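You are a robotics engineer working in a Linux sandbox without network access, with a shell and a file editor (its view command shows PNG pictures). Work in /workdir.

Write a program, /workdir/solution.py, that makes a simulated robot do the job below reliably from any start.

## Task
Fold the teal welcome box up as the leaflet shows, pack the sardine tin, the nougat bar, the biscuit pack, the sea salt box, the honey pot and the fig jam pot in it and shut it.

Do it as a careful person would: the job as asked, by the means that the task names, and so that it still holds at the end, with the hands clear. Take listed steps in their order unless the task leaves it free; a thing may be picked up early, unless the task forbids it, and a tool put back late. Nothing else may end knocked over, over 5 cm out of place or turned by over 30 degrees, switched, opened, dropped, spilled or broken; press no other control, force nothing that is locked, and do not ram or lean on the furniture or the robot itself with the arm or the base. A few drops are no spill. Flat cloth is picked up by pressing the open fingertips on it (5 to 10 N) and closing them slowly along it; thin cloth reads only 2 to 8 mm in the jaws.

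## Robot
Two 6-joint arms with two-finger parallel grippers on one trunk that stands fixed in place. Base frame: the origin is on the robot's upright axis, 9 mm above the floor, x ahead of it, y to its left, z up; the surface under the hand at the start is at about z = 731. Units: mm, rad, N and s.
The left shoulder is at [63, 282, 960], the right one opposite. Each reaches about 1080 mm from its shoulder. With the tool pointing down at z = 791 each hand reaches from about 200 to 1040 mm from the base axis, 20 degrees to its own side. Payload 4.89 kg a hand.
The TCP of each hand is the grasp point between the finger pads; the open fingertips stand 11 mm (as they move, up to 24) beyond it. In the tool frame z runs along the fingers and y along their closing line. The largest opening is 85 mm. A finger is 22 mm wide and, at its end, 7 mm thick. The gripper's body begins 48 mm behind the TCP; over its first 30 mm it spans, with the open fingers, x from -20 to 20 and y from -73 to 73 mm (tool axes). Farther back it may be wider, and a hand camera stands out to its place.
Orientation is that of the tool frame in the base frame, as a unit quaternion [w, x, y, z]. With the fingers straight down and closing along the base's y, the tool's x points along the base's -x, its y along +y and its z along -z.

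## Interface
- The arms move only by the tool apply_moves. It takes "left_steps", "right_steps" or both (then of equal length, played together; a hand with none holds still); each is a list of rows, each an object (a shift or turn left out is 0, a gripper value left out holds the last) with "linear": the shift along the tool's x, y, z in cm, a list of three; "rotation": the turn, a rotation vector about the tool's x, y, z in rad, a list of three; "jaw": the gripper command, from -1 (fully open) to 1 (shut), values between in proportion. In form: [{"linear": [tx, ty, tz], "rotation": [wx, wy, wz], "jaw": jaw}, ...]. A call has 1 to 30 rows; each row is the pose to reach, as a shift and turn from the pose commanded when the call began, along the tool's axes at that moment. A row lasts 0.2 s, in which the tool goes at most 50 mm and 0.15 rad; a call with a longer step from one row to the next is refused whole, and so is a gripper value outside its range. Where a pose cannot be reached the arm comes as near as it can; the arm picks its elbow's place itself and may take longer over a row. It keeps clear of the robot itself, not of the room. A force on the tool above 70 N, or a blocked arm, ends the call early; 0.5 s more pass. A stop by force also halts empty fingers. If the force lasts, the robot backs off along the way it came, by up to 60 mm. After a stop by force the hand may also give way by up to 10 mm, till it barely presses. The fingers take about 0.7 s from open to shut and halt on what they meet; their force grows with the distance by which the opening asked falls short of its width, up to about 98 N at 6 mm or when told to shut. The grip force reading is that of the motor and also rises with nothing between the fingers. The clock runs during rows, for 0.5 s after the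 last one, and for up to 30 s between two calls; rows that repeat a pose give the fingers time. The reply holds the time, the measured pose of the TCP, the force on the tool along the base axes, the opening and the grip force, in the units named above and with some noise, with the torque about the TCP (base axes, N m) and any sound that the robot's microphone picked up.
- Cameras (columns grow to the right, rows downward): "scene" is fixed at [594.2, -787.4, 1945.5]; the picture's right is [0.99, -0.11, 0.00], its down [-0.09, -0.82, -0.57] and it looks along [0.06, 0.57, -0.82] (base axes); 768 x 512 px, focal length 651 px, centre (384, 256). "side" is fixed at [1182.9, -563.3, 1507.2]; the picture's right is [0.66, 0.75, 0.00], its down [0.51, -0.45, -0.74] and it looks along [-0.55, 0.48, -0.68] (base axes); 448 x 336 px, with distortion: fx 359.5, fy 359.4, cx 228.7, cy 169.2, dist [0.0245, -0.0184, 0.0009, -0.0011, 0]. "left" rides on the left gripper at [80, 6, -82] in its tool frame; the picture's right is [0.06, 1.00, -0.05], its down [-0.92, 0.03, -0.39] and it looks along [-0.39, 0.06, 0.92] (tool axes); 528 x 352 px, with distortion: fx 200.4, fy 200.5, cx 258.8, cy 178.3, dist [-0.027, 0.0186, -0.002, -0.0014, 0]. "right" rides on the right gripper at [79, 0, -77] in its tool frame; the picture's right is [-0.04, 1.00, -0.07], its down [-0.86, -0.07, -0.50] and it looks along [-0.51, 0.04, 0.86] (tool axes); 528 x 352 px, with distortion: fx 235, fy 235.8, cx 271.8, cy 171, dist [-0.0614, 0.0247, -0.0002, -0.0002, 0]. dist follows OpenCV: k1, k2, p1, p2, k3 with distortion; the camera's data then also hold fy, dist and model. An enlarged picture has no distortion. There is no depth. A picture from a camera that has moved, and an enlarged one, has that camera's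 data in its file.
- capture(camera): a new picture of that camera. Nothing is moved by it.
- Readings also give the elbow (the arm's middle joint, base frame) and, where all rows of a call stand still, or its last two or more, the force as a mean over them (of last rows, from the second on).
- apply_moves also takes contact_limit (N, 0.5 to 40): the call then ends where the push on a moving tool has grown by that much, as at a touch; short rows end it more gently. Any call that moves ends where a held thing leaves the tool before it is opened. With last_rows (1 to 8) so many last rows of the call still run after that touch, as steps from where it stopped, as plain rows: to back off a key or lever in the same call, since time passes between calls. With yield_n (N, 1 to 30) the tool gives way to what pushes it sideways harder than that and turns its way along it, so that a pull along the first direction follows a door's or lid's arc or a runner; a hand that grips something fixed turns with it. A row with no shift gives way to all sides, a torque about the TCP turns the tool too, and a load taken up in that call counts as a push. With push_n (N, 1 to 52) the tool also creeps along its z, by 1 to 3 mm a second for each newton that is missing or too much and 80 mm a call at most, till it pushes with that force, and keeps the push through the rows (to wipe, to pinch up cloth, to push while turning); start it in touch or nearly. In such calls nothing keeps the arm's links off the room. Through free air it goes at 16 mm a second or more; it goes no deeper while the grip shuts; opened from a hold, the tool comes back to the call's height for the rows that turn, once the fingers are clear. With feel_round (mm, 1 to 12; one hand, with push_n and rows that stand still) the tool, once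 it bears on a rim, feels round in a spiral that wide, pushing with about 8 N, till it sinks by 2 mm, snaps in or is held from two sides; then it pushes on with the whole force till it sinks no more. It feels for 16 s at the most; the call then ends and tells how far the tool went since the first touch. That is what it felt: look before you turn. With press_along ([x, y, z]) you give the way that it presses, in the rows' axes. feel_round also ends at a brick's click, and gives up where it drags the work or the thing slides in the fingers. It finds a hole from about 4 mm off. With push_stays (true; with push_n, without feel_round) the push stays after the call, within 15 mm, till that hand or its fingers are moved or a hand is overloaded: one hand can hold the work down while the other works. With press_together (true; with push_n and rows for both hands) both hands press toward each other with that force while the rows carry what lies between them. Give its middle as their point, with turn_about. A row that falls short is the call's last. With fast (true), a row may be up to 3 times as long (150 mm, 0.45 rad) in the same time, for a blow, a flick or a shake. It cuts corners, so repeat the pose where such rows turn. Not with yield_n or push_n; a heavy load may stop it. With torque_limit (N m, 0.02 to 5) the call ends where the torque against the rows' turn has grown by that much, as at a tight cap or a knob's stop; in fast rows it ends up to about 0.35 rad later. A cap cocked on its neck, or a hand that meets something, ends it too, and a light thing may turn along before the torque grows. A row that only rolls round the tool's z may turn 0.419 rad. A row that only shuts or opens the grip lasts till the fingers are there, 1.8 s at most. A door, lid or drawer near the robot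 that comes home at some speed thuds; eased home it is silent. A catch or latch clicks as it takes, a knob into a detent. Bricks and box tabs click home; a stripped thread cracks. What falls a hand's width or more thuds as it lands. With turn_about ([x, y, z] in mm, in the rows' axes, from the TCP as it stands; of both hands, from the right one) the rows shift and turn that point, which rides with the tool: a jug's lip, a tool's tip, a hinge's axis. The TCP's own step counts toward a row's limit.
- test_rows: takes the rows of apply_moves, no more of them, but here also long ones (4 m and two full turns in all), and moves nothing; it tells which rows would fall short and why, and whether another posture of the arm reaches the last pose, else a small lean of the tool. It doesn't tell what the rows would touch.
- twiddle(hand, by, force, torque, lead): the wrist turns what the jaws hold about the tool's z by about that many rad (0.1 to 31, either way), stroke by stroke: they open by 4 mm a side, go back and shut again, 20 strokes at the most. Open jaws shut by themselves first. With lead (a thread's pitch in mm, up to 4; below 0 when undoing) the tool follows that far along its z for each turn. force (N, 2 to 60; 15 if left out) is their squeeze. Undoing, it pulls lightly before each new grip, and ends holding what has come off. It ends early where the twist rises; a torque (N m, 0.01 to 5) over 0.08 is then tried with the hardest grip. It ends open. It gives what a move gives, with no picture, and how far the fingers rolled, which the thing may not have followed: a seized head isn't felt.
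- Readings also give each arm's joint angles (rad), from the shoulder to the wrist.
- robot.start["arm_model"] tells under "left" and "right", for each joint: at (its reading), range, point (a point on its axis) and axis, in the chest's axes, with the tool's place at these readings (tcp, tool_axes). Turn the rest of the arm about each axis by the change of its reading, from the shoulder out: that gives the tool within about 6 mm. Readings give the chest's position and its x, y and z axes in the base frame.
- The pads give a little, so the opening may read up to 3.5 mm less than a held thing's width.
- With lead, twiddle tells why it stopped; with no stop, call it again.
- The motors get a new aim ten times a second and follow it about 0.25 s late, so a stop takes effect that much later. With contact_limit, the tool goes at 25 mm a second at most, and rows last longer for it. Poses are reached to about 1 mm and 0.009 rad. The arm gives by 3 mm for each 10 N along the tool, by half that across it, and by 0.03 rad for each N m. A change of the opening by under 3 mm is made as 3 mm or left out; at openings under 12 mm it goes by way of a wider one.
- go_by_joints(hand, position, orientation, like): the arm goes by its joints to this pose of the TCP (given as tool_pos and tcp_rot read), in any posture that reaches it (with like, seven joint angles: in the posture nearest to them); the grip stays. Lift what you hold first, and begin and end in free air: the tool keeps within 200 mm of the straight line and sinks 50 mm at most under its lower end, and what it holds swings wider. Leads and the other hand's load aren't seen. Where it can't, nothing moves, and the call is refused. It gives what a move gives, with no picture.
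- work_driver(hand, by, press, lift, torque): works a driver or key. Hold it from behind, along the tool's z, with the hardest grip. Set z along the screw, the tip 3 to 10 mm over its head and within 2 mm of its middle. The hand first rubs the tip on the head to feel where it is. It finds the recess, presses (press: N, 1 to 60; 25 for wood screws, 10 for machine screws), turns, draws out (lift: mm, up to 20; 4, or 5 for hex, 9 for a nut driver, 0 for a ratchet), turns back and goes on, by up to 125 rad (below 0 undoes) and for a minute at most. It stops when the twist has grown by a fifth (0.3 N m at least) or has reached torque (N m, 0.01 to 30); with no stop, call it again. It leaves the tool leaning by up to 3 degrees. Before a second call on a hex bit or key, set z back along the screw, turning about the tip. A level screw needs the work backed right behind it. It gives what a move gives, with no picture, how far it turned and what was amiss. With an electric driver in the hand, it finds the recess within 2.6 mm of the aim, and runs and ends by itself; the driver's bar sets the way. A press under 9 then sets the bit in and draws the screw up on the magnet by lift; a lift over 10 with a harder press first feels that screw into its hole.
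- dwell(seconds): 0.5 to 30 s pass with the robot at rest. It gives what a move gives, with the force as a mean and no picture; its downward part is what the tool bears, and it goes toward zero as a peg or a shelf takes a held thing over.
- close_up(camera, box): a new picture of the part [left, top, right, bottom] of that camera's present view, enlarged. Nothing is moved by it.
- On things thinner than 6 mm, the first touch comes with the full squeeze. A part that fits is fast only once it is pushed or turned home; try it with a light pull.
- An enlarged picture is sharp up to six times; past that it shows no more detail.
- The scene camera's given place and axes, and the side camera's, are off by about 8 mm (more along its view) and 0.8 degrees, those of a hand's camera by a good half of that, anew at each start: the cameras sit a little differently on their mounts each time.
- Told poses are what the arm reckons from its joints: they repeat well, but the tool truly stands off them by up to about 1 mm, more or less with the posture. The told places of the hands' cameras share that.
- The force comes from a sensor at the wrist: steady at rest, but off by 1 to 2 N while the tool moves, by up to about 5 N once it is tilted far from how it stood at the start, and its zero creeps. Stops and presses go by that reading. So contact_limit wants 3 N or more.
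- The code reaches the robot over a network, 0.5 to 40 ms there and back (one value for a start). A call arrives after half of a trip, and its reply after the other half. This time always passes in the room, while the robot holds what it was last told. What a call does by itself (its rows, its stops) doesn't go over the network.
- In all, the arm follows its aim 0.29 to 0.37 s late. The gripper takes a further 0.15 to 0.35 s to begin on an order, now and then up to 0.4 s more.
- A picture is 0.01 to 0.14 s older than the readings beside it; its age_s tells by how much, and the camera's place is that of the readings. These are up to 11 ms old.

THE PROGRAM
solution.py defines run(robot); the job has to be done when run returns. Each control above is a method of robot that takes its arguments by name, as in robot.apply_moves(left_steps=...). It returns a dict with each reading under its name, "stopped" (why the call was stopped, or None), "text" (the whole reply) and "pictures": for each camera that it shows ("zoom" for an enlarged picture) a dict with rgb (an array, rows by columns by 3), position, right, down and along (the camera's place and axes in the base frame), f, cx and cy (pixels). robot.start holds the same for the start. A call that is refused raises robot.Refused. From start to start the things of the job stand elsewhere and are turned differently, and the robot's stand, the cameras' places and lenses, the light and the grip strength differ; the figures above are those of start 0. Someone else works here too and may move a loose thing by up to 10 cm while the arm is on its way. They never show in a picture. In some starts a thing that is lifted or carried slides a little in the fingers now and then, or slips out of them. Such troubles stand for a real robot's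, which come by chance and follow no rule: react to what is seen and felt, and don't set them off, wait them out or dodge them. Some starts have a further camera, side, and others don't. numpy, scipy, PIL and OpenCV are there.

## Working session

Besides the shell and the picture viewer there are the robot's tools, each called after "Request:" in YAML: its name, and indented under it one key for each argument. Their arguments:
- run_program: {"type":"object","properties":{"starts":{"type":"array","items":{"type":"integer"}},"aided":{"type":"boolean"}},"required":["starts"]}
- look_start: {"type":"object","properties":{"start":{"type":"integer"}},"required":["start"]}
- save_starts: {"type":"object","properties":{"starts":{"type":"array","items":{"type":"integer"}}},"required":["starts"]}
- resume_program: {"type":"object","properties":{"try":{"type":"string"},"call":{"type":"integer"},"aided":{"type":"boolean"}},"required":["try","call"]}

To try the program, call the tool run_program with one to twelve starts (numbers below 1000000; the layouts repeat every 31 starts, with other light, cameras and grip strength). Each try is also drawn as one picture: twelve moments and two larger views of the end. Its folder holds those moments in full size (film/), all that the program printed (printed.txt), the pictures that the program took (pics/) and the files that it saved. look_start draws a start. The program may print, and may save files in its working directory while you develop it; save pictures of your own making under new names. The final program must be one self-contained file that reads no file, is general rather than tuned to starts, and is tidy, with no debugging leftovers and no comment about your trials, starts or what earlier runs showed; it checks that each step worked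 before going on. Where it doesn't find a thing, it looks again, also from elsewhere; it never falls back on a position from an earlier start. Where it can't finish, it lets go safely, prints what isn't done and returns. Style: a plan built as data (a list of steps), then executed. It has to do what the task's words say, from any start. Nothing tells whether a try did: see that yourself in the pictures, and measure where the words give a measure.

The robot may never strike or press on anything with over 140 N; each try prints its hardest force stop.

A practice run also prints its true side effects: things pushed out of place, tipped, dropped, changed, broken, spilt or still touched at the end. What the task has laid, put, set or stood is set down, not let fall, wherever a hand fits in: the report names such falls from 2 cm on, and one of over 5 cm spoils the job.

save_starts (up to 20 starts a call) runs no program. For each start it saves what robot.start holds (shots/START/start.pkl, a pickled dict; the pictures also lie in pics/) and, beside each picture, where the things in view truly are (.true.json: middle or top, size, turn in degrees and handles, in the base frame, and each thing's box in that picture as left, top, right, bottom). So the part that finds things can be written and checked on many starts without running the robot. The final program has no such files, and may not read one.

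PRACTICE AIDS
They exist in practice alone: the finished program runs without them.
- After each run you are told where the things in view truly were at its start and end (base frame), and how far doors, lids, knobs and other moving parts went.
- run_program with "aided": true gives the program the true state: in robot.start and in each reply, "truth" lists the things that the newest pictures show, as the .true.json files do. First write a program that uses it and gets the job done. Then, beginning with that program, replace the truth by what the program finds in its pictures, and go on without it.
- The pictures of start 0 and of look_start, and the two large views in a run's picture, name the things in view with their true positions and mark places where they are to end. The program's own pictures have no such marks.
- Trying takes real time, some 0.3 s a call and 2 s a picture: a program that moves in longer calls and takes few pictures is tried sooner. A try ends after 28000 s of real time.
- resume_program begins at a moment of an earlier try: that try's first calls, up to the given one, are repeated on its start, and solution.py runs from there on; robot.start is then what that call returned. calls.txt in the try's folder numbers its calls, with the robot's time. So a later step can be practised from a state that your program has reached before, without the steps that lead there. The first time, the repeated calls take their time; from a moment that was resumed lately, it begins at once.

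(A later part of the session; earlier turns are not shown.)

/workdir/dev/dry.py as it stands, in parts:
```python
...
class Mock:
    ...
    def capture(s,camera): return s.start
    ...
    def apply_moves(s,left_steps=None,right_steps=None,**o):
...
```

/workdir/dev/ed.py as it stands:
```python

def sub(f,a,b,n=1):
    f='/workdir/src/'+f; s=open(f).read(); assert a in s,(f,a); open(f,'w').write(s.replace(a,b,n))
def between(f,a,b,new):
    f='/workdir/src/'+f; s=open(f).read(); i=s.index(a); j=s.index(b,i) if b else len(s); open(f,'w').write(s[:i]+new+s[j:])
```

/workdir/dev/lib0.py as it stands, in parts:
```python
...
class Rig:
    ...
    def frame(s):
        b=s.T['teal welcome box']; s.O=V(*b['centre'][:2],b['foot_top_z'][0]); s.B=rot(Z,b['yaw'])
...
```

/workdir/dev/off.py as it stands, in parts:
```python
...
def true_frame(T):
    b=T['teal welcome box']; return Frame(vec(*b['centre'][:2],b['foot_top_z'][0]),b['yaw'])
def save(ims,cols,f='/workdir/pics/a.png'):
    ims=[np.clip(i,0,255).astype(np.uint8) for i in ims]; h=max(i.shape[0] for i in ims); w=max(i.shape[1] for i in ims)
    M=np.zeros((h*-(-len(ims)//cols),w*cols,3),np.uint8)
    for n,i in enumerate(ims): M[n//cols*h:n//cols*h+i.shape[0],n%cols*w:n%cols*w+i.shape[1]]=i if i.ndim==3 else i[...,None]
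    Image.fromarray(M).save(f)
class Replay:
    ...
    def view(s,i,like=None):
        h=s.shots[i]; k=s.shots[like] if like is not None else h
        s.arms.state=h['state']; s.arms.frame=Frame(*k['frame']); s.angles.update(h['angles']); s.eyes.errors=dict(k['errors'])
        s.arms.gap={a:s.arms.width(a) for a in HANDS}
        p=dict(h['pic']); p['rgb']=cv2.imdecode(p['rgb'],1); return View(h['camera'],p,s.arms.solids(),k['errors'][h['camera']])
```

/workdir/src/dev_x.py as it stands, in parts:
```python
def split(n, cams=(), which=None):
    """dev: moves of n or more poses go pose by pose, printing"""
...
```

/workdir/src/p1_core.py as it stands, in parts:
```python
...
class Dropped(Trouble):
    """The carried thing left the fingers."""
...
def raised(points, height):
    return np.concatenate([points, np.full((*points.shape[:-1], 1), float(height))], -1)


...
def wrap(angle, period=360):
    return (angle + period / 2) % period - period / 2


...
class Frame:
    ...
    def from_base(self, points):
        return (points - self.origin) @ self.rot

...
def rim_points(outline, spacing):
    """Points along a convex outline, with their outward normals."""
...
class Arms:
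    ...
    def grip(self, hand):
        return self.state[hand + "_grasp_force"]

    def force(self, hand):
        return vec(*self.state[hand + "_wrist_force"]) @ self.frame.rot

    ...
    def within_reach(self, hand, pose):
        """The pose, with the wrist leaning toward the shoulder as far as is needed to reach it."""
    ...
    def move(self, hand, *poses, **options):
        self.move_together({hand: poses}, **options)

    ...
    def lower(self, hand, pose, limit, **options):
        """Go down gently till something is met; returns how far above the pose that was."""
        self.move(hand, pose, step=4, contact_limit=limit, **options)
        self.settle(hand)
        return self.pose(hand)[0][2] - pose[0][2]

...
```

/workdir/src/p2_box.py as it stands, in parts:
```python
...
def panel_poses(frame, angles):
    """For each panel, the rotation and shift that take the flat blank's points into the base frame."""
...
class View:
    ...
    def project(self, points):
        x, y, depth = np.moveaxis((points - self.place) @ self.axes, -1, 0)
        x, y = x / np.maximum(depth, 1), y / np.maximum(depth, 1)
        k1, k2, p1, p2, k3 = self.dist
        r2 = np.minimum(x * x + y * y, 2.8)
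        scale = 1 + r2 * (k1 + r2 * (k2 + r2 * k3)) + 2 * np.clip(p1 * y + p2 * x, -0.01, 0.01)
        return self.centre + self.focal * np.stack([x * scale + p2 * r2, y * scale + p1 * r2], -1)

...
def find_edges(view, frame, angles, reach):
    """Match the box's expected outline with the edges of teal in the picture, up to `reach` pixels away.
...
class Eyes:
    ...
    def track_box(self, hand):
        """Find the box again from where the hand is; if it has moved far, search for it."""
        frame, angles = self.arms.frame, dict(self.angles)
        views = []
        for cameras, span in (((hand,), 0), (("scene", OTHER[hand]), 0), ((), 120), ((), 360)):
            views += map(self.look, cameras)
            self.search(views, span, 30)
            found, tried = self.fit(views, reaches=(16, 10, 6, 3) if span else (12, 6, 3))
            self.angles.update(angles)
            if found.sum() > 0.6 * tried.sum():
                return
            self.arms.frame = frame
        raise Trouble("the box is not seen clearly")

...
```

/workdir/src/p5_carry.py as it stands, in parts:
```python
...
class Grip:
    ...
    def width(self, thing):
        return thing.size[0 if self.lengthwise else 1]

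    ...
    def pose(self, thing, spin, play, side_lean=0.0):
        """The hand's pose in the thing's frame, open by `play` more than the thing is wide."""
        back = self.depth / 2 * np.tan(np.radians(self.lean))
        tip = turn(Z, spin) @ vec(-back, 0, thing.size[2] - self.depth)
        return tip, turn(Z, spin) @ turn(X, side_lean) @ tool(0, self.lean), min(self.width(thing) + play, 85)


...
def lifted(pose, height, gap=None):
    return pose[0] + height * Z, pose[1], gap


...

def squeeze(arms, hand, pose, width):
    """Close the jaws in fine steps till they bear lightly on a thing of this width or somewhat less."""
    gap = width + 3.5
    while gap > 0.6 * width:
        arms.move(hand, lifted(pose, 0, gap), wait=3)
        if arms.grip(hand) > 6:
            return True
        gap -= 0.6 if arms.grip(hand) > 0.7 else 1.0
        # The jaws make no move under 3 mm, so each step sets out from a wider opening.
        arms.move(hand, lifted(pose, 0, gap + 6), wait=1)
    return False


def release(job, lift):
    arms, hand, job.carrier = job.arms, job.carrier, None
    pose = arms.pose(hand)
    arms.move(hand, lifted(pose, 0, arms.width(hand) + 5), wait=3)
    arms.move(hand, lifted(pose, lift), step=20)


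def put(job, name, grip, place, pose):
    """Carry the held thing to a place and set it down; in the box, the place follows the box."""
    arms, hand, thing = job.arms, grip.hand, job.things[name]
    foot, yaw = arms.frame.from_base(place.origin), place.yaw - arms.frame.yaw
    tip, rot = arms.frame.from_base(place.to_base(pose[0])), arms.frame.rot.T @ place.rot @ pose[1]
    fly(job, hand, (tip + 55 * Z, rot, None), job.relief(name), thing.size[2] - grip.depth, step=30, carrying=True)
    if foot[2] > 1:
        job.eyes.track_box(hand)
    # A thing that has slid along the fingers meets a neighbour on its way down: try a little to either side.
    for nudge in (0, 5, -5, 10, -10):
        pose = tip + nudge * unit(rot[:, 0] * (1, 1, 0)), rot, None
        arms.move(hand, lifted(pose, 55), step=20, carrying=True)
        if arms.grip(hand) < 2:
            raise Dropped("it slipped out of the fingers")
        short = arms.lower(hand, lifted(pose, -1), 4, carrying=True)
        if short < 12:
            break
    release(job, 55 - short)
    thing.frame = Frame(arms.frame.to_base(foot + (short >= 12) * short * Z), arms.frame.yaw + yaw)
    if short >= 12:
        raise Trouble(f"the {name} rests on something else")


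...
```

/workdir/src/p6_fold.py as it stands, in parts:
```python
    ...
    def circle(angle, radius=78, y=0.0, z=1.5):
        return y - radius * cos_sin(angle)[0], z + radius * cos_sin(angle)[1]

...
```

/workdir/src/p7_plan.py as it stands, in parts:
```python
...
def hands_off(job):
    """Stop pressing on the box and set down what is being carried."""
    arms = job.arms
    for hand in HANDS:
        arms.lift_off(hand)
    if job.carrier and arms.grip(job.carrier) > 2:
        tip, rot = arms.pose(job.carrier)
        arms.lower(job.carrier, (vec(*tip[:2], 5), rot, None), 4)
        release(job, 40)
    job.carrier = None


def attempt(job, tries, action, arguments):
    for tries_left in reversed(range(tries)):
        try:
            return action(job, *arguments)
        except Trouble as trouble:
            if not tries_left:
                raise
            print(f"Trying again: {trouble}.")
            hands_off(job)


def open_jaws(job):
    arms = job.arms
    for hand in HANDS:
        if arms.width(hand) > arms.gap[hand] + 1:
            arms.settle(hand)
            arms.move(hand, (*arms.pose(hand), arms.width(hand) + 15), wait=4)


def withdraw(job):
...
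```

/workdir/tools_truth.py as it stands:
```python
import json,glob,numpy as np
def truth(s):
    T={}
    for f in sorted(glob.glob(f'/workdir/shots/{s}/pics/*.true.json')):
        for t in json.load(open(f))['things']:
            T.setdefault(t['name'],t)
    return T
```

Request:
resume_program:
  try: "057_start24"
  call: 29

```text
start 24: the program ran to its end; ended at 190 s after 99 calls; force stops 0; side effects: welcome biscuits broken; the hand isn't clear of welcome biscuits; picture: runs/059_start24/film.png
truly, at the start (base frame, mm): teal welcome box middle [814.0, 162.0, 748.0], turned 176.0 degrees; sardine tin middle [811.0, 483.0, 757.0], turned 103.0 degrees; teal welcome box inside top [814.0, 160.0, 749.0], turned 176.0 degrees; nougat bar middle [813.0, -259.0, 757.0], turned 79.0 degrees; biscuit pack middle [704.0, -193.0, 761.0], turned -22.0 degrees; sea salt box middle [901.0, 437.0, 763.0], turned -5.0 degrees; honey pot middle [711.0, -373.0, 764.0], turned -128.0 degrees; fig jam pot middle [916.0, 529.0, 764.0], turned 157.0 degrees; teal welcome box right lid wing middle [688.0, -51.0, 748.0], turned to 0.0 degrees (shut 90.0, open 0.0); teal welcome box lid flap middle [793.0, -156.0, 748.0], turned to 0.0 degrees (shut 90.0, open 0.0); teal welcome box right back ear middle [686.0, 59.0, 748.0], turned to 0.0 degrees (shut 90.0, open 0.0); teal welcome box lid middle [799.0, -55.0, 748.0], turned to 0.0 degrees (shut 90.0, open 0.0); teal welcome box back wall middle [806.0, 51.0, 748.0], turned to -0.0 degrees (shut 90.0, open 0.0); teal welcome box right side middle [693.0, 170.0, 748.0], turned to 0.0 degrees (shut 90.0, open 0.0); teal welcome box left lid wing middle [910.0, -65.0, 748.0], turned to 0.0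 degrees (shut 90.0, open 0.0); teal welcome box left back ear middle [927.0, 43.0, 748.0], turned to 0.0 degrees (shut 90.0, open 0.0)
truly, at the end (base frame, mm): teal welcome box middle [814.0, 162.0, 748.0], turned 176.0 degrees; sardine tin middle [811.0, 483.0, 757.0], turned 103.0 degrees; teal welcome box inside top [814.0, 160.0, 749.0], turned 176.0 degrees; nougat bar middle [813.0, -259.0, 757.0], turned 79.0 degrees; biscuit pack middle [704.0, -192.0, 761.0], turned -22.0 degrees; sea salt box middle [901.0, 437.0, 763.0], turned -5.0 degrees; honey pot middle [711.0, -373.0, 764.0], turned -128.0 degrees; fig jam pot middle [916.0, 529.0, 764.0], turned 157.0 degrees; teal welcome box lid flap middle [793.0, -156.0, 748.0], turned to -0.0 degrees (shut 90.0, open 0.0); teal welcome box right lid wing middle [688.0, -51.0, 748.0], turned to 0.0 degrees (shut 90.0, open 0.0); teal welcome box lid middle [799.0, -55.0, 748.0], turned to -0.0 degrees (shut 90.0, open 0.0); teal welcome box left lid wing middle [910.0, -65.0, 748.0], turned to 0.0 degrees (shut 90.0, open 0.0); teal welcome box right back ear middle [686.0, 59.0, 748.0], turned to 0.0 degrees (shut 90.0, open 0.0); teal welcome box back wall middle [806.0, 51.0, 748.0], turned to 0.0 degrees (shut 90.0, open 0.0); teal welcome box left back ear middle [927.0, 43.0, 748.0], turned to 0.0 degrees (shut 90.0, open 0.0); teal welcome box right side middle [693.0, 170.0, 748.0], turned to 0.0 degrees (shut 90.0, open 0.0)
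truly, parts that move: teal welcome box right lid wing turns from 90 (shut) to 0 (open) degrees: 0 at the start, 0 to 0 on the way, 0 at the end; teal welcome box lid flap turns from 90 (shut) to 0 (open) degrees: 0 at the start, 0 to 0 on the way, -0 at the end; teal welcome box right back ear turns from 90 (shut) to 0 (open) degrees: 0 at the start, 0 to 0 on the way, 0 at the end; teal welcome box lid turns from 90 (shut) to 0 (open) degrees: 0 at the start, 0 to 0 on the way, -0 at the end; teal welcome box back wall turns from 90 (shut) to 0 (open) degrees: -0 at the start, -0 to -0 on the way, 0 at the end; teal welcome box right side turns from 90 (shut) to 0 (open) degrees: 0 at the start, 0 to 0 on the way, 0 at the end; teal welcome box left lid wing turns from 90 (shut) to 0 (open) degrees: 0 at the start, 0 to 0 on the way, 0 at the end; teal welcome box left back ear turns from 90 (shut) to 0 (open) degrees: 0 at the start, 0 to 0 on the way, 0 at the end
41.5 41.9/0.0 41.9/0.1 41.9/0.0 41.9/0.1 41.9/0.1 41.9/0.0 up 41.9/0.1 41.9/0.1 dFz 0.10 down 41.9/0.0
41.0 41.3/1.3 41.3/0.9 41.3/1.3 41.3/1.0 41.3/1.3 41.3/1.8 up 41.3/1.4 41.3/0.9 dFz -0.90 down 41.3/1.6
40.75 41.3/1.0 41.3/1.1 41.3/0.4 41.3/0.6 41.3/1.3 41.3/1.2 up 41.3/0.6 41.3/0.6 dFz -0.90 down 41.3/1.0
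40.5 40.6/2.8 40.6/2.9 40.6/3.2 40.6/2.9 40.6/2.8 40.6/2.9 up 40.6/3.2 40.6/2.6 dFz -0.50 down 40.6/3.0
40.25 41.3/1.4 41.3/1.5 41.3/1.2 41.3/1.5 41.3/1.7 41.3/1.4 up 41.3/1.2 41.3/1.6 dFz -1.00 down 41.3/1.5
40.25 40.6/3.6 40.6/3.7 40.6/3.0 40.6/3.7 40.6/3.9 40.6/3.4 up 40.6/3.9 40.6/3.5 dFz -0.80 down 40.6/3.8
40.0 41.3/1.8 41.3/2.0 41.3/1.5 41.3/1.9 41.3/2.1 41.3/2.0 up 41.3/2.0 41.3/1.5 dFz -0.40 down 41.3/1.6
39.75 40.0/0.1!C 40.0/0.1 40.0/0.0 40.0/0.1 40.0/0.1 40.0/0.0 up 40.0/0.0 40.0/0.0 dFz -0.50 down 40.0/0.0
38.7 39.0/0.0 39.0/0.1 39.0/0.1 39.0/0.0 39.0/0.1 39.0/0.0 up 39.0/0.1 39.0/0.1 dFz -0.50 down 39.0/0.1
```

```bash
cd /workdir; cat > solution.py <<'E'
def run(robot):
    def jaw(g, n=4):
        return robot.apply_moves(left_steps=[{"jaw": 1 - 2 * g / 85}] * n)
    f = lambda r: '%.1f/%.1f' % (r['left_width'], r['left_grasp_force']) + ('!' if r['stopped'] else '') + ('C' if 'crack' in r['text'] else '')
    T = lambda: [(t['centre'], t['yaw'], t['tilt']) for t in robot.capture(camera='left')['truth'] if 'bisc' in t['name']]
    for g in (41.0, 40.75, 40.5, 40.25, 40.25, 38.8):
        jaw(g + 5, 3); out = [f(jaw(g))]
        out += ['up', f(robot.apply_moves(left_steps=[{"linear": [0, 0, -1.5]}] * 2)), T()]
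        out += ['shake', f(robot.apply_moves(left_steps=[{"linear": [0, 0, -1.5 - z]} for z in (4.5, 9, 4.5, 0, 4.5, 9, 4.5, 0, 0)])), T()]
        out += ['down', f(robot.apply_moves(left_steps=[{"linear": [0, 0, 1.5]}] * 2))]
        print(g, *out)
E
```

```text
(no output)
```

Request:
resume_program:
  try: "057_start24"
  call: 29
  aided: true

```text
start 24: the program crashed; ended at 81 s after 5 calls; force stops 0; side effects: welcome biscuits is still touched; picture: runs/060_start24/film.png
truly, at the start (base frame, mm): teal welcome box middle [814.0, 162.0, 748.0], turned 176.0 degrees; sardine tin middle [811.0, 483.0, 757.0], turned 103.0 degrees; teal welcome box inside top [814.0, 160.0, 749.0], turned 176.0 degrees; nougat bar middle [813.0, -259.0, 757.0], turned 79.0 degrees; biscuit pack middle [704.0, -193.0, 761.0], turned -22.0 degrees; sea salt box middle [901.0, 437.0, 763.0], turned -5.0 degrees; honey pot middle [711.0, -373.0, 764.0], turned -128.0 degrees; fig jam pot middle [916.0, 529.0, 764.0], turned 157.0 degrees; teal welcome box right lid wing middle [688.0, -51.0, 748.0], turned to 0.0 degrees (shut 90.0, open 0.0); teal welcome box lid flap middle [793.0, -156.0, 748.0], turned to 0.0 degrees (shut 90.0, open 0.0); teal welcome box right back ear middle [686.0, 59.0, 748.0], turned to 0.0 degrees (shut 90.0, open 0.0); teal welcome box lid middle [799.0, -55.0, 748.0], turned to 0.0 degrees (shut 90.0, open 0.0); teal welcome box back wall middle [806.0, 51.0, 748.0], turned to -0.0 degrees (shut 90.0, open 0.0); teal welcome box right side middle [693.0, 170.0, 748.0], turned to 0.0 degrees (shut 90.0, open 0.0); teal welcome box left lid wing middle [910.0, -65.0, 748.0], turned to 0.0 degrees (shut 90.0, open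 0.0); teal welcome box left back ear middle [927.0, 43.0, 748.0], turned to 0.0 degrees (shut 90.0, open 0.0)
truly, at the end (base frame, mm): teal welcome box middle [814.0, 162.0, 748.0], turned 176.0 degrees; sardine tin middle [811.0, 483.0, 757.0], turned 103.0 degrees; teal welcome box inside top [814.0, 160.0, 749.0], turned 176.0 degrees; nougat bar middle [813.0, -259.0, 757.0], turned 79.0 degrees; biscuit pack middle [703.0, -193.0, 776.0], turned -22.0 degrees; sea salt box middle [901.0, 437.0, 763.0], turned -5.0 degrees; honey pot middle [711.0, -373.0, 764.0], turned -128.0 degrees; fig jam pot middle [916.0, 529.0, 764.0], turned 157.0 degrees; teal welcome box lid flap middle [793.0, -156.0, 748.0], turned to -0.0 degrees (shut 90.0, open 0.0); teal welcome box right lid wing middle [688.0, -51.0, 748.0], turned to 0.0 degrees (shut 90.0, open 0.0); teal welcome box lid middle [799.0, -55.0, 748.0], turned to -0.0 degrees (shut 90.0, open 0.0); teal welcome box left lid wing middle [910.0, -65.0, 748.0], turned to 0.0 degrees (shut 90.0, open 0.0); teal welcome box right back ear middle [686.0, 59.0, 748.0], turned to 0.0 degrees (shut 90.0, open 0.0); teal welcome box back wall middle [806.0, 51.0, 748.0], turned to 0.0 degrees (shut 90.0, open 0.0); teal welcome box left back ear middle [927.0, 43.0, 748.0], turned to 0.0 degrees (shut 90.0, open 0.0); teal welcome box right side middle [693.0, 170.0, 748.0], turned to 0.0 degrees (shut 90.0, open 0.0)
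truly, parts that move: teal welcome box right lid wing turns from 90 (shut) to 0 (open) degrees: 0 at the start, 0 to 0 on the way, 0 at the end; teal welcome box lid flap turns from 90 (shut) to 0 (open) degrees: 0 at the start, 0 to 0 on the way, -0 at the end; teal welcome box right back ear turns from 90 (shut) to 0 (open) degrees: 0 at the start, 0 to 0 on the way, 0 at the end; teal welcome box lid turns from 90 (shut) to 0 (open) degrees: 0 at the start, 0 to 0 on the way, -0 at the end; teal welcome box back wall turns from 90 (shut) to 0 (open) degrees: -0 at the start, -0 to -0 on the way, 0 at the end; teal welcome box right side turns from 90 (shut) to 0 (open) degrees: 0 at the start, 0 to 0 on the way, 0 at the end; teal welcome box left lid wing turns from 90 (shut) to 0 (open) degrees: 0 at the start, 0 to 0 on the way, 0 at the end; teal welcome box left back ear turns from 90 (shut) to 0 (open) degrees: 0 at the start, 0 to 0 on the way, 0 at the end
Traceback (most recent call last):
  File "solution.py", line 9, in run
    out += ['shake', f(robot.apply_moves(left_steps=[{"linear": [0, 0, -1.5 - z]} for z in (4.5, 9, 4.5, 0, 4.5, 9, 4.5, 0, 0)])), T()]
                       ~~~~~~~~~~~~~~~~~^^^^^^^^^^^^^^^^^^^^^^^^^^^^^^^^^^^^^^^^^^^^^^^^^^^^^^^^^^^^^^^^^^^^^^^^^^^^^^^^^^^^^^^^
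Refused: row 1 steps farther than a row can; nothing moved
```

```bash
cd /workdir; sed -i 's/\[0, 0, -1.5 - z\]/[0, 0, -z]/' solution.py
```

```text
(no output)
```

Request:
resume_program:
  try: "057_start24"
  call: 29
  aided: true

```text
start 24: the program ran to its end; ended at 123 s after 42 calls; force stops 0; side effects: welcome biscuits is still touched; picture: runs/061_start24/film.png
truly, at the start (base frame, mm): teal welcome box middle [814.0, 162.0, 748.0], turned 176.0 degrees; sardine tin middle [811.0, 483.0, 757.0], turned 103.0 degrees; teal welcome box inside top [814.0, 160.0, 749.0], turned 176.0 degrees; nougat bar middle [813.0, -259.0, 757.0], turned 79.0 degrees; biscuit pack middle [704.0, -193.0, 761.0], turned -22.0 degrees; sea salt box middle [901.0, 437.0, 763.0], turned -5.0 degrees; honey pot middle [711.0, -373.0, 764.0], turned -128.0 degrees; fig jam pot middle [916.0, 529.0, 764.0], turned 157.0 degrees; teal welcome box right lid wing middle [688.0, -51.0, 748.0], turned to 0.0 degrees (shut 90.0, open 0.0); teal welcome box lid flap middle [793.0, -156.0, 748.0], turned to 0.0 degrees (shut 90.0, open 0.0); teal welcome box right back ear middle [686.0, 59.0, 748.0], turned to 0.0 degrees (shut 90.0, open 0.0); teal welcome box lid middle [799.0, -55.0, 748.0], turned to 0.0 degrees (shut 90.0, open 0.0); teal welcome box back wall middle [806.0, 51.0, 748.0], turned to -0.0 degrees (shut 90.0, open 0.0); teal welcome box right side middle [693.0, 170.0, 748.0], turned to 0.0 degrees (shut 90.0, open 0.0); teal welcome box left lid wing middle [910.0, -65.0, 748.0], turned to 0.0 degrees (shut 90.0, open 0.0); teal welcome box left back ear middle [927.0, 43.0, 748.0], turned to 0.0 degrees (shut 90.0, open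 0.0)
truly, at the end (base frame, mm): teal welcome box middle [814.0, 162.0, 748.0], turned 176.0 degrees; sardine tin middle [811.0, 483.0, 757.0], turned 103.0 degrees; teal welcome box inside top [814.0, 160.0, 749.0], turned 176.0 degrees; nougat bar middle [813.0, -259.0, 757.0], turned 79.0 degrees; biscuit pack middle [704.0, -192.0, 761.0], turned -22.0 degrees; sea salt box middle [901.0, 437.0, 763.0], turned -5.0 degrees; honey pot middle [711.0, -373.0, 764.0], turned -128.0 degrees; fig jam pot middle [916.0, 529.0, 764.0], turned 157.0 degrees; teal welcome box lid flap middle [793.0, -156.0, 748.0], turned to -0.0 degrees (shut 90.0, open 0.0); teal welcome box right lid wing middle [688.0, -51.0, 748.0], turned to 0.0 degrees (shut 90.0, open 0.0); teal welcome box lid middle [799.0, -55.0, 748.0], turned to -0.0 degrees (shut 90.0, open 0.0); teal welcome box left lid wing middle [910.0, -65.0, 748.0], turned to 0.0 degrees (shut 90.0, open 0.0); teal welcome box right back ear middle [686.0, 59.0, 748.0], turned to 0.0 degrees (shut 90.0, open 0.0); teal welcome box back wall middle [806.0, 51.0, 748.0], turned to 0.0 degrees (shut 90.0, open 0.0); teal welcome box left back ear middle [927.0, 43.0, 748.0], turned to 0.0 degrees (shut 90.0, open 0.0); teal welcome box right side middle [693.0, 170.0, 748.0], turned to 0.0 degrees (shut 90.0, open 0.0)
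truly, parts that move: teal welcome box right lid wing turns from 90 (shut) to 0 (open) degrees: 0 at the start, 0 to 0 on the way, 0 at the end; teal welcome box lid flap turns from 90 (shut) to 0 (open) degrees: 0 at the start, 0 to 0 on the way, -0 at the end; teal welcome box right back ear turns from 90 (shut) to 0 (open) degrees: 0 at the start, 0 to 0 on the way, 0 at the end; teal welcome box lid turns from 90 (shut) to 0 (open) degrees: 0 at the start, 0 to 0 on the way, -0 at the end; teal welcome box back wall turns from 90 (shut) to 0 (open) degrees: -0 at the start, -0 to -0 on the way, 0 at the end; teal welcome box right side turns from 90 (shut) to 0 (open) degrees: 0 at the start, 0 to 0 on the way, 0 at the end; teal welcome box left lid wing turns from 90 (shut) to 0 (open) degrees: 0 at the start, 0 to 0 on the way, 0 at the end; teal welcome box left back ear turns from 90 (shut) to 0 (open) degrees: 0 at the start, 0 to 0 on the way, 0 at the end
41.0 41.3/1.3 up 41.3/1.4 [([703.0, -193.0, 776.0], -22.0, 0)] shake 41.3/1.7 [([704.0, -192.0, 776.0], -22.0, 0)] down 41.3/1.0
40.75 41.3/0.3 up 41.3/1.2 [([704.0, -192.0, 776.0], -22.0, 0)] shake 41.3/0.3 [([704.0, -192.0, 775.0], -22.0, 0)] down 41.3/0.3
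40.5 40.6/3.4 up 40.6/3.8 [([704.0, -193.0, 775.0], -22.0, 0)] shake 40.6/2.8 [([704.0, -193.0, 776.0], -22.0, 0)] down 40.6/2.9
40.25 41.3/1.9 up 41.3/1.7 [([704.0, -193.0, 775.0], -22.0, 0)] shake 41.3/1.3 [([704.0, -192.0, 775.0], -22.0, 0)] down 41.3/1.8
40.25 40.6/4.2 up 40.6/4.0 [([704.0, -192.0, 775.0], -22.0, 0)] shake 40.6/3.8 [([704.0, -193.0, 775.0], -22.0, 0)] down 40.6/3.4
38.8 40.3/8.1 up 40.3/9.0 [([704.0, -193.0, 775.0], -22.0, 0)] shake 40.3/8.0 [([704.0, -192.0, 775.0], -22.0, 0)] down 40.3/8.5
```

```bash
cd /workdir
cat > /tmp/e5.py <<'E'
exec(open('/workdir/dev/ed.py').read())
f='p5_carry.py'
between(f,'def squeeze(','def release(','''def squeeze(arms, hand, pose, width):
    """Close the jaws in fine steps till they just hold a thing of this width or somewhat less."""
    touched = False
    for gap in np.arange(width + 3, 0.6 * width, -0.45):
        # The jaws make no move under 3 mm, so each step sets out from a wider opening.
        arms.move(hand, lifted(pose, 0, gap + 5), wait=1)
        arms.move(hand, lifted(pose, 0, gap), wait=2)
        touched |= arms.grip(hand) > 0.4
        if touched:
            # Pushed against the table, a thing that is held well does not slide in the fingers.
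            free = arms.force(hand)
            arms.move(hand, lifted(pose, -3), wait=1)
            if (arms.force(hand) - free)[2] > 3 or arms.grip(hand) > 5:
                return True
    return False


''')
sub(f,'''        if arms.grip(hand) < 2:
            raise Dropped("it slipped out of the fingers")
        short = arms.lower(hand, lifted(pose, -1), 4, carrying=True)''','''        short = arms.lower(hand, lifted(pose, -2), 4, carrying=True)''')
f='p7_plan.py'
sub(f,'''    if job.carrier and arms.grip(job.carrier) > 2:''','''    if job.carrier:''')
sub(f,'''        release(job, 40)
    job.carrier = None
''','''        release(job, 40)
''')
sub(f,'''        except Trouble as trouble:
            if not tries_left:''','''        except Trouble as trouble:
            if isinstance(trouble, Dropped):
                job.carrier = None
            if not tries_left:''')
sub(f,'''            arms.move(hand, (*arms.pose(hand), arms.width(hand) + 15), wait=4)
''','''            arms.move(hand, (*arms.pose(hand), arms.width(hand) + 15), wait=4)
            arms.move(hand, arms.within_reach(hand, lifted(arms.pose(hand), 80)), step=15, wait=2)
''')
E
python3 /tmp/e5.py;  OMP_NUM_THREADS=1 python3 dev/t13.py 057_start19 057_start8 057_start16 | tr '|' '\n' | grep "flap"
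```

```text
 44 fold_flap: 87/120 e-1,1,-0 
 45 fold_flap: 42/110 e-1,1,0 25/111+208/269+52/110 e-2,-1,0 33/135+209/275+51/110 e-2,-1,0 33/135+209/275+51/110 e-2,-1,0
 47 fold_flap: 78/153 e-2,0,-0 89/156+130/176+82/131 e-1,0,-0 
 50 fold_flap: 54/100 e-1,1,-1 58/129+126/183+46/92 e-1,0,-0 57/159+130/176+46/92 e-1,0,-0 51/118+125/184+46/92 e-1,0,-0
 47 fold_flap: 97/130 e-1,-0,-0 
 48 fold_flap: 54/66 e-1,1,1 
```

```bash
cd /workdir; cat > dev/t9.py <<'E'
import sys; sys.path.insert(0,'/workdir/dev')
from off import *
def draw(v,R):
    im=v.rgb.copy()
    for n,(r,s) in panel_poses(R.arms.frame,R.angles).items():
        for p in v.project(raised(rim_points(PANELS[n][2],5)[0],1.5)@r.T+s):
            if abs(p).max()<2000: cv2.circle(im,tuple(np.rint(p).astype(int)),0,(255,255,0))
    m,_=find_edges(v,R.arms.frame,R.angles,3)
    for n,(f,p,_) in m.items():
        for q in p: cv2.circle(im,tuple(np.rint(q).astype(int)),1,(255,0,0))
    return im
if __name__=='__main__':
  ims=[]
  for a in sys.argv[1:]:
    d,I=a.split(':'); R=Replay(d); I=[int(a) for a in I.split(',')]
    V=[R.view(i,I[0]) for i in I]; R.angles.update(R.shots[I[0]]['angles']); F=true_frame(R.shots[I[-1]]['T'])
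    print([v.camera for v in V],R.eyes.fit(V),F.from_base(R.arms.frame.origin)[:2],round(wrap(R.arms.frame.yaw-F.yaw),1),{k:round(x) for k,x in R.angles.items() if x not in (0,90)})
    ims+=[cv2.resize(draw(v,R),(528,352)) for v in V if v.camera!='scene']
  save(ims,2)
E
python3 dev/t9.py 057_start19:45,46,47 057_start8:50,51,52
```

```text
['right', 'scene', 'left'] (array([ 25, 208,  52]), array([111, 269, 110])) [-1.5 -1.4] 0.2 {'back wall': 55, 'lid': 39, 'far back ear': 82, 'far wing': 86, 'near back ear': 83, 'near wing': 85}
['right', 'scene', 'left'] (array([ 58, 126,  46]), array([129, 183,  92])) [-0.7  0.3] -0.3 {'back wall': 72, 'lid': 15, 'far back ear': 88, 'far wing': 86, 'near back ear': 83, 'near wing': 86}
```

View /workdir/pics/a.png

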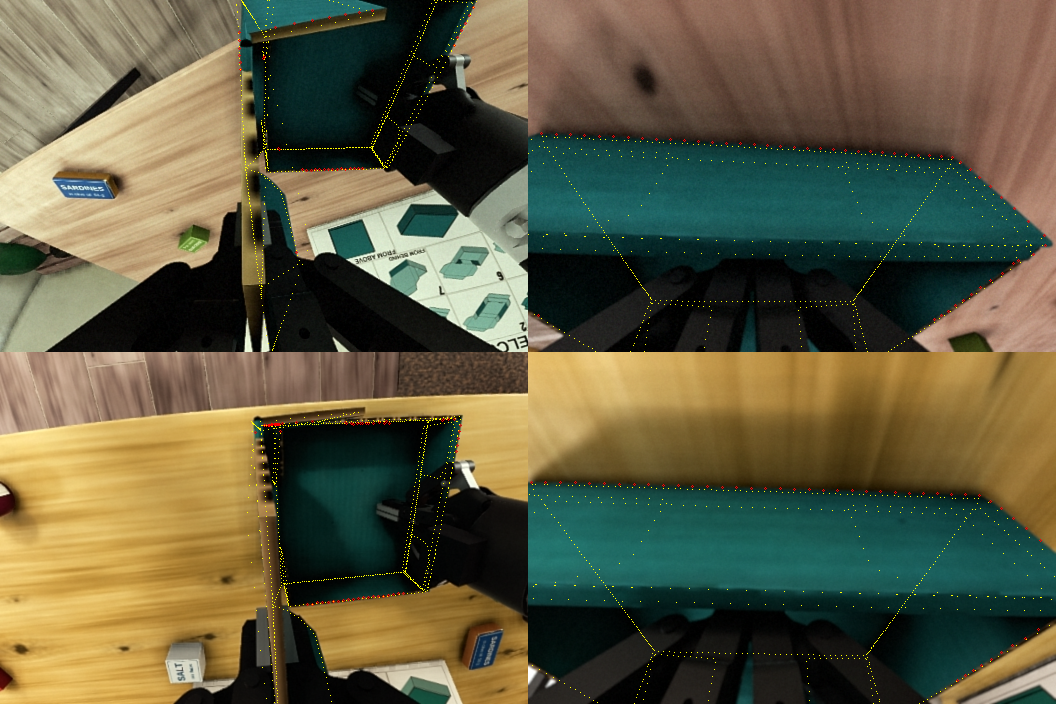

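```bash
cd /workdir; python3 - <<'E'
exec(open('/workdir/dev/ed.py').read())
sub('p2_box.py','if found.sum() > 0.6 * tried.sum():','if max(found / tried) > 0.6 and found.sum() > 0.4 * tried.sum():')
E
cat > dev/rl.sh <<'E'
#!/bin/bash
# rl.sh dir [range]: roll log
sed -n '/STEP roll_front/,/^c/p' /workdir/runs/$1/full.txt | sed -E 's/stopped in.*passed its limit/STOP/; s/\(the readings.*//; s/ (FS|NS|FFE|NFE|FBE|NBE|farW|nearW|flap)-?[0-9]+//g; s/ +/ /g; s/\[ /[/g; s/ \]/]/g; s/ t[0-9]+//; s/\[-?[0-9.]+ /[/g; s/([0-9])\.[0-9]?([] ])/\1\2/g' | cut -c1-110 | sed -n "${2:-2,\$}p"
E
chmod +x dev/rl.sh; for s in 0 24 29 5 22 16 8; do echo "== $s" $(grep "^c.*raise_front" runs/057_start$s/full.txt | cut -d'|' -f2); dev/rl.sh 057_start$s 4,18; done
```

```text
== 0 FW42 WT34 IW5 FS87 FBE-32 NS87 NBE-32 e1,-0,0
 c109 l [-68 39] e [-0 2] F [-3 6] w47.6/2 FW91 WT76 IW20
 c110 l [-69 33] e [0 2] F [-2 8] w45.1/2 FW91 WT90 IW21
 c111 l [-71 29] e [0 3] F [-1 9] w39.5/2 FW91 WT96 IW28
 c112 l [-74 27] e [-0 4] F [-2 11] w33.3/3 FW91 WT99 IW36
 c113 l [-75 25] e [0 2] F [0 8] w27.2/2 FW90 WT98 IW43
 c114 l [-71 23] e [0 0] F [-1 3] w36.4/1 FW90 WT97 IW34
 c115 l [-68 17] e [-0 0] F [-1 3] w43.7/0 FW90 WT97 IW34
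 c116 l [-66 12] e [-0 -0] F [0 1] w47.6/0 FW90 WT97 IW34
 c117 l [-65 4] e [0 0] F [0 1] w44.8/0 FW90 WT96 IW34
 c118 l [-72 4] e [-3 -0] F [-7 1] w38.4/21 FW86 WT56 IW88
 c119 l [-71 4] e [0 -0] F [3 0] w40.9/14 FW84 WT37 IW98
 c120 l [-73 3] e [1 -1] F [10 0] w37.2/83 FW87 WT12 IW126
 c121 l [-73 2] e [3 -1] F [16 0] w36.7/80 FW87 WT12 IW126
 c122 l [-74 2] e [4 -2] F [19 -0] w36.1/91 FW87 WT11 IW128
 c123 l [-75 1] e [5 -2] F [22 0] w35.3/87 FW87 WT11 IW129
== 24 FW42 WT38 IW4 FS88 FBE-32 NS87 NBE-33 e2,1,-1
 c270 l [-67 40] e [0 3] F [-1 4] w47.7/2 FW91 WT79 IW15
 c271 l [-69 34] e [0 3] F [-1 6] w45.4/2 FW91 WT91 IW16
 c272 l [-70 30] e [1 4] F [-0 8] w40.3/2 FW91 WT98 IW19
 c273 l [-73 28] e [-0 5] F [-1 9] w32.6/2 FW91 WT99 IW32
 c274 l [-74 27] e [1 4] F [-0 9] w27.2/2 FW91 WT99 IW39
 c275 l [-71 24] e [-0 2] F [-0 4] w37.1/1 FW90 WT97 IW32
 c276 l [-67 18] e [0 1] F [-0 2] w44.5/0 FW90 WT97 IW31
 c277 l [-65 13] e [0 1] F [1 1] w47.7/1 FW90 WT97 IW32
 c278 l [-65 5] e [0 0] F [1 1] w44.8/1 FW90 WT97 IW34
 c279 l [-71 4] e [-2 0] F [-6 -0] w39.7/19 FW86 WT48 IW91
 c280 l [-71 4] e [0 -0] F [0 -0] w35.2/26 FW88 WT18 IW123
 c281 l [-72 3] e [2 -1] F [7 -3] w34.6/53 FW88 WT14 IW128
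 c282 l [-73 3] e [4 -1] F [11 -3] w33.9/51 FW88 WT14 IW128
 c283 l [-73 3] e [6 -1] F [16 -6] w33.6/49 FW88 WT13 IW129
 c284 l [-74 2] e [7 -1] F [20 -5] w32.6/58 FW88 WT12 IW131
== 29 FW43 WT36 IW3 FS88 FBE-33 NS87 NBE-28 e0,0,-0
 c148 l [-69 40] e [-1 3] F [-2 5] w47.6/2 FW91 WT77 IW15
 c149 l [-69 34] e [-0 3] F [-1 5] w45.6/1 FW91 WT89 IW15
 c150 l [-71 30] e [-0 3] F [-1 7] w40.2/2 FW91 WT98 IW18
 c151 l [-74 28] e [-0 4] F [-1 9] w32.4/2 FW91 WT99 IW27
 c152 l [-74 26] e [1 3] F [1 6] w26.9/5 FW90 WT98 IW39
 c153 l [-72 24] e [-0 2] F [-1 4] w36.3/1 FW90 WT97 IW31
 c154 l [-67 19] e [0 2] F [-0 3] w43.7/0 FW90 WT97 IW30
 c155 l [-65 14] e [0 1] F [0 3] w47.6/1 FW90 WT97 IW31
 c156 l [-65 6] e [0 1] F [-0 3] w45.2/2 FW90 WT97 IW33
 c157 l [-68 5] e [0 0] F [2 2] w43.3/22 FW88 WT93 IW42
 c158 l [-73 4] e [-0 0] F [-0 1] w35.9/19 FW86 WT50 IW95
 c159 l [-74 4] e [1 0] F [4 -0] w31.6/29 FW88 WT26 IW122
 c160 l [-75 2] e [2 -1] F [6 -5] w26.9/30 FW90 WT16 IW135
 c161 l [-75 2] e [3 -2] F [11 -4] w25.7/48 FW90 WT14 IW139
 c162 l [-76 2] e [5 -2] F [13 -7] w25.4/44 FW90 WT16 IW138
== 5 FW42 WT32 IW8 FS87 FBE-32 NS86 NBE-32 e-0,1,-0
 c119 l [-68 39] e [-0 2] F [-1 5] w47.5/2 FW91 WT70 IW27
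 c120 l [-69 33] e [-0 2] F [-1 5] w45.1/1 FW91 WT85 IW26
 c122 l [-71 27] e [-0 1] F [-1 3] w39.2/1 FW90 WT92 IW27
 c123 l [-73 24] e [0 1] F [2 4] w32.4/2 FW90 WT98 IW34
 c124 l [-74 23] e [1 1] F [3 3] w27.5/3 FW90 WT98 IW42
 c125 l [-71 22] e [0 0] F [-0 2] w36.7/1 FW90 WT97 IW34
 c126 l [-67 16] e [0 -0] F [-0 2] w44.0/0 FW90 WT96 IW34
 c127 l [-65 11] e [0 -1] F [2 0] w47.2/1 FW90 WT96 IW34
 c128 l [-66 4] e [-0 -0] F [-0 2] w44.3/2 FW89 WT96 IW35
 c129 l [-71 2] e [-3 -1] F [-7 -0] w45.6/66 FW81 WT28 IW96
 c130 l [-72 1] e [-0 -2] F [-1 -0] w45.6/86 FW80 WT28 IW98
 c131 l [-73 1] e [2 -3] F [3 -2] w45.1/83 FW80 WT28 IW98
 c132 l [-73 0] e [3 -3] F [8 -5] w45.1/82 FW80 WT28 IW99
 c133 l [-73 0] e [5 -3] F [11 -4] w44.8/80 FW79 WT28 IW100
 c134 l [-74 0] e [6 -3] F [15 -2] w44.8/79 FW79 WT27 IW101
== 22 FW42 WT38 IW4 FS87 FBE-32 NS87 NBE-32 e0,-1,0
 c118 l [-68 40] e [-0 2] F [-1 5] w47.7/2 FW91 WT81 IW12
 c119 l [-69 34] e [0 3] F [-1 6] w44.7/2 FW91 WT92 IW14
 c120 l [-71 31] e [-0 5] F [-1 9] w39.3/3 FW91 WT99 IW17
 c121 l [-73 29] e [0 5] F [-1 10] w32.4/2 FW91 WT99 IW28
 c122 l [-74 27] e [1 4] F [1 8] w26.7/3 FW91 WT99 IW39
 c123 l [-71 24] e [0 2] F [-0 5] w36.9/1 FW90 WT97 IW31
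 c124 l [-68 19] e [-0 2] F [-0 4] w44.1/1 FW90 WT97 IW30
 c125 l [-65 14] e [0 1] F [2 2] w47.1/1 FW90 WT97 IW32
 c126 l [-65 6] e [0 1] F [0 2] w44.4/2 FW89 WT97 IW34
 c127 l [-70 4] e [-1 -0] F [-2 0] w40.5/9 FW86 WT74 IW66
 c128 l [-72 4] e [-0 -0] F [-1 -0] w34.5/15 FW87 WT38 IW108
 c129 l [-73 3] e [1 -0] F [6 -2] w29.1/28 FW90 WT12 IW135
 c130 l [-74 3] e [3 -1] F [9 -3] w28.5/51 FW90 WT9 IW139
 c131 l [-74 2] e [4 -1] F [11 -4] w27.9/81 FW90 WT9 IW140
 c132 l [-75 2] e [5 -1] F [14 -4] w27.6/79 FW90 WT9 IW141
== 16 FW42 WT38 IW3 FS88 FBE-33 NS87 NBE-32 e0,-0,0
 c152 l [-68 40] e [-0 2] F [-1 5] w47.5/1 FW91 WT82 IW12
 c153 l [-68 34] e [0 3] F [-1 5] w44.8/2 FW91 WT92 IW14
 c154 l [-70 30] e [0 3] F [1 6] w39.1/3 FW91 WT98 IW16
 c156 l [-72 26] e [1 3] F [3 6] w32.3/3 FW90 WT99 IW31
 c157 l [-74 25] e [1 2] F [3 6] w27.0/3 FW90 WT98 IW43
 c158 l [-71 22] e [0 0] F [1 2] w37.2/1 FW90 WT97 IW35
 c159 l [-67 17] e [0 1] F [0 3] w44.1/1 FW88 WT97 IW34
 c160 l [-66 12] e [-0 -0] F [1 1] w47.1/1 FW88 WT96 IW35
 c161 l [-66 4] e [-0 -0] F [-1 0] w44.8/2 FW88 WT96 IW35
 c162 l [-69 4] e [-0 -0] F [-2 0] w37.6/4 FW89 WT97 IW46
 c164 l [-72 4] e [-0 -0] F [-3 0] w30.0/4 FW89 WT97 IW57
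 c166 l [-74 5] e [0 0] F [-0 2] w26.2/1 FW89 WT84 IW75
 c168 l [-76 3] e [0 -0] F [-0 0] w21.7/0 FW89 WT72 IW101
 c169 l [-79 3] e [-0 -0] F [0 0] w17.5/0 FW89 WT72 IW100
 c170 l [-81 3] e [-0 -0] F [0 0] w12.9/2 FW90 WT70 IW106
== 8 FW42 WT39 IW4 FS88 FBE-31 NS88 NBE-38 e-0,-0,-0
 c161 l [-68 38] e [-0 1] F [-1 2] w47.3/1 FW91 WT82 IW11
 c162 l [-69 32] e [-0 1] F [0 3] w44.9/1 FW90 WT95 IW12
 c163 l [-70 28] e [0 1] F [2 5] w38.8/3 FW89 WT98 IW21
 c165 l [-73 24] e [0 1] F [3 4] w32.8/3 FW89 WT98 IW35
 c168 l [-74 23] e [1 1] F [4 1] w28.4/3 FW88 WT97 IW44
 c169 l [-71 22] e [-0 0] F [0 1] w36.4/1 FW88 WT96 IW36
 c170 l [-68 17] e [-0 0] F [0 1] w44.0/2 FW88 WT96 IW36
 c171 l [-65 12] e [0 -0] F [1 0] w47.3/1 FW88 WT95 IW36
 c172 l [-66 4] e [-0 -0] F [-0 1] w45.2/2 FW88 WT94 IW36
 c173 l [-68 2] e [0 -1] F [4 0] w43.5/14 FW86 WT85 IW49
 c175 l [-72 4] e [0 -0] F [1 -0] w32.5/3 FW88 WT96 IW56
 c177 l [-75 4] e [-0 -0] F [-1 -0] w25.2/2 FW89 WT91 IW71
 c178 l [-76 4] e [0 -0] F [2 -0] w23.6/7 FW89 WT88 IW75
 c179 l [-78 4] e [0 -0] F [4 -0] w19.6/7 FW89 WT79 IW89
 c180 l [-80 4] e [1 -0] F [4 -0] w15.6/6 FW89 WT72 IW100
```

```bash
cd /workdir; sed -n '/^def roll_front/,/^def hold_tray/p' runs/056_start0/solution.py | sed -n 5,32p; for s in 0 29 5 24; do echo "== $s"; dev/rl.sh 056_start$s 4,19 | cut -d' ' -f4-; done
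```

```text
    def inner_tip(y, z, lean, gap):
        return vec(0, y - HALF_Y, z) - gap / 2 * upright(lean), tool(0, 0, -lean), gap

    def folding(angle, lean):
        c, s = cos_sin(angle)
        y = 6.8 + 33 * c + s
        return inner_tip(y, 50.7 - 33 * s - 1.5 * c, lean, (y + 2.5) / cos_sin(lean)[0])

    arms.travel("left", inner_tip(-92, 50, 30, 14), 100)
    arms.move("left", inner_tip(-62, 50, 30, 14), inner_tip(-48, 63, 30, 47), step=10, wait=1)
    over = ((-30, 74), (-10, 78), (10, 75), (26, 66), (35, 57), (39, 49))
    arms.move("left", *(inner_tip(y, z, 30, 47) for y, z in over), step=7)
    for angle, lean in ((15, 24), (30, 18), (45, 12), (55, 6)):
        arms.move("left", folding(angle, lean), step=3, wait=1)
    # With the pad on the wall's lower edge, friction lifts the tabs over the floor; they drop in once the pinch eases.
    for y, z in ((31, 15), (38, 4.5), (30, 4.5), (24, 4.5), (20, 4.5), (16, 4.5), (12, 4.5), (7, 4.5)):
        arms.move("left", inner_tip(y, z, 0, y + 1.5), step=3, wait=2)
    arms.move("left", inner_tip(10, 5, 0, 14), wait=2)
    arms.travel("left", inner_tip(10, 60, 0, 0), 65)
    for z in (46, 43, 40, 37):
        if arms.clicks < 2:
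            arms.move("left", inner_tip(10, z, 0, 0), step=3, wait=1)
    arms.move("left", inner_tip(10, 90, 0, 0), step=20)
    if arms.clicks < 2:
        raise Trouble("the inner wall's tabs did not click home")
    job.angles.update(dict.fromkeys(LOCKED, 90.0))

== 0
[-68 39] e [-0 2] F [-3 6] w47.3/2 FW91 WT72 IW23
[-68 34] e [0 2] F [-2 6] w44.8/2 FW91 WT86 IW24
[-69 31] e [-0 4] F [-3 11] w39.5/3 FW91 WT90 IW33
[-72 28] e [-0 5] F [-4 12] w31.6/3 FW91 WT96 IW42
[-73 25] e [0 4] F [-1 9] w29.7/3 FW91 WT98 IW48
[-72 21] e [-0 6] F [-5 14] w33.9/7 FW90 WT98 IW52
[-69 11] e [-1 6] F [-6 17] w41.2/8 FW90 WT98 IW56
[-71 11] e [1 6] F [-5 15] w38.1/79 FW90 WT99 IW58
[-72 11] e [3 6] F [1 12] w36.7/84 FW89 WT98 IW60
[-72 11] e [4 6] F [4 13] w36.1/79 FW89 WT98 IW62
[-72 11] e [6 6] F [8 11] w35.3/73 FW89 WT96 IW64
[-77 17] e [3 12] F [2 26] w20.7/60 FW89 WT95 IW66
[-78 17] e [5 12] F [6 28] w19.9/92 FW89 WT91 IW70
[-79 18] e [4 13] F [2 26] w17.6/40 FW89 WT83 IW83
[-78 46] e [-1 -13] F [3 -27] w12.3/66 FW90 WT70 IW106 BW8
[-78 45] e [-1 -0] F [1 -28] w12.9/69 FW89 WT69 IW106 BW8
== 29
[-68 40] e [-0 3] F [-2 4] w47.6/2 FW91 WT77 IW13
[-68 35] e [-0 3] F [-1 5] w45.6/1 FW91 WT90 IW14
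[-69 31] e [0 4] F [-1 6] w41.7/2 FW91 WT97 IW19
[-71 27] e [0 5] F [-1 8] w35.1/3 FW91 WT98 IW32
[-74 25] e [0 4] F [-1 7] w30.0/3 FW90 WT99 IW44
[-72 22] e [-0 7] F [-3 13] w34.7/5 FW90 WT98 IW48
[-70 11] e [-1 6] F [-4 14] w42.5/6 FW90 WT98 IW54
[-71 11] e [0 6] F [-1 11] w37.8/24 FW90 WT98 IW58
[-72 11] e [2 6] F [3 12] w37.1/41 FW90 WT98 IW59
[-73 11] e [4 7] F [4 10] w35.1/43 FW89 WT98 IW60
[-73 12] e [5 7] F [7 13] w33.9/38 FW89 WT98 IW60
[-78 17] e [2 12] F [3 23] w21.1/37 FW89 WT97 IW62
[-78 17] e [5 12] F [7 22] w20.7/52 FW89 WT96 IW64
[-79 17] e [3 12] F [3 21] w18.7/25 FW89 WT88 IW75
[-77 54] e [-1 -6] F [1 3] w0.0/4 FW40 WT66 IW57 STOP at 99 N 
[52 102] e [-0 -2] F [0 -1] w0.0/43 FW38 WT66 IW57
== 5
[-69 40] e [-1 3] F [-1 4] w47.5/2 FW91 WT70 IW26
[-69 34] e [-0 2] F [-0 5] w45.1/2 FW91 WT81 IW31
[-69 30] e [0 3] F [0 6] w40.8/2 FW91 WT88 IW37
[-72 25] e [0 2] F [-0 3] w34.0/1 FW90 WT93 IW40
[-73 24] e [0 3] F [0 4] w29.2/1 FW88 WT96 IW44
[-71 18] e [-0 3] F [-2 6] w33.5/2 FW89 WT97 IW45
[-68 5] e [-0 1] F [-0 3] w39.7/2 FW89 WT97 IW43
[-73 4] e [-1 0] F [-3 1] w29.7/6 FW89 WT92 IW64
[-75 4] e [-0 -0] F [0 0] w25.9/5 FW89 WT94 IW66
[-76 4] e [0 -0] F [4 0] w23.5/20 FW89 WT88 IW75
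[-78 4] e [1 -0] F [4 -0] w20.0/19 FW89 WT80 IW87
[-80 4] e [0 -0] F [4 -0] w15.7/18 FW89 WT73 IW99
[-83 4] e [0 0] F [2 0] w9.2/18 FW90 WT72 IW109
[-83 4] e [-0 -0] F [0 0] w14.3/0 FW90 WT75 IW104
[-77 59] e [-0 -0] F [-0 -0] w0.0/68 FW90 WT76 IW103
[-76 51] e [0 5] F [0 8] w0.0/67 FW90 WT81 IW98 heard: click, click
== 24
[-68 39] e [-0 2] F [-1 5] w47.7/1 FW91 WT82 IW13
[-68 34] e [-0 3] F [-0 5] w45.4/2 FW91 WT94 IW14
[-69 31] e [0 4] F [-1 9] w40.0/4 FW91 WT98 IW23
[-71 24] e [0 1] F [0 8] w34.6/2 FW91 WT99 IW41
[-73 23] e [0 2] F [1 7] w30.1/2 FW90 WT99 IW48
[-72 18] e [-1 3] F [-3 11] w32.6/4 FW90 WT98 IW55
[-68 4] e [-0 -0] F [-0 2] w39.7/2 FW90 WT96 IW46
[-74 3] e [-2 -0] F [-8 3] w26.2/29 FW90 WT41 IW114
[-74 3] e [1 -1] F [4 1] w28.8/22 FW89 WT34 IW118
[-77 3] e [-0 -0] F [0 -3] w21.1/2 FW89 WT62 IW102
[-80 3] e [-1 -0] F [-2 -1] w15.7/2 FW89 WT68 IW104
[-81 3] e [-0 -1] F [-1 -0] w13.1/3 FW90 WT70 IW106
[-83 3] e [0 -1] F [1 -1] w9.3/16 FW90 WT70 IW110
[-83 4] e [0 -0] F [0 -1] w14.4/0 FW90 WT71 IW108
[-76 59] e [-0 -0] F [-0 -0] w0.0/44 FW90 WT72 IW107
[-75 51] e [1 5] F [2 8] w0.0/44 FW90 WT81 IW98 heard: click, click
```

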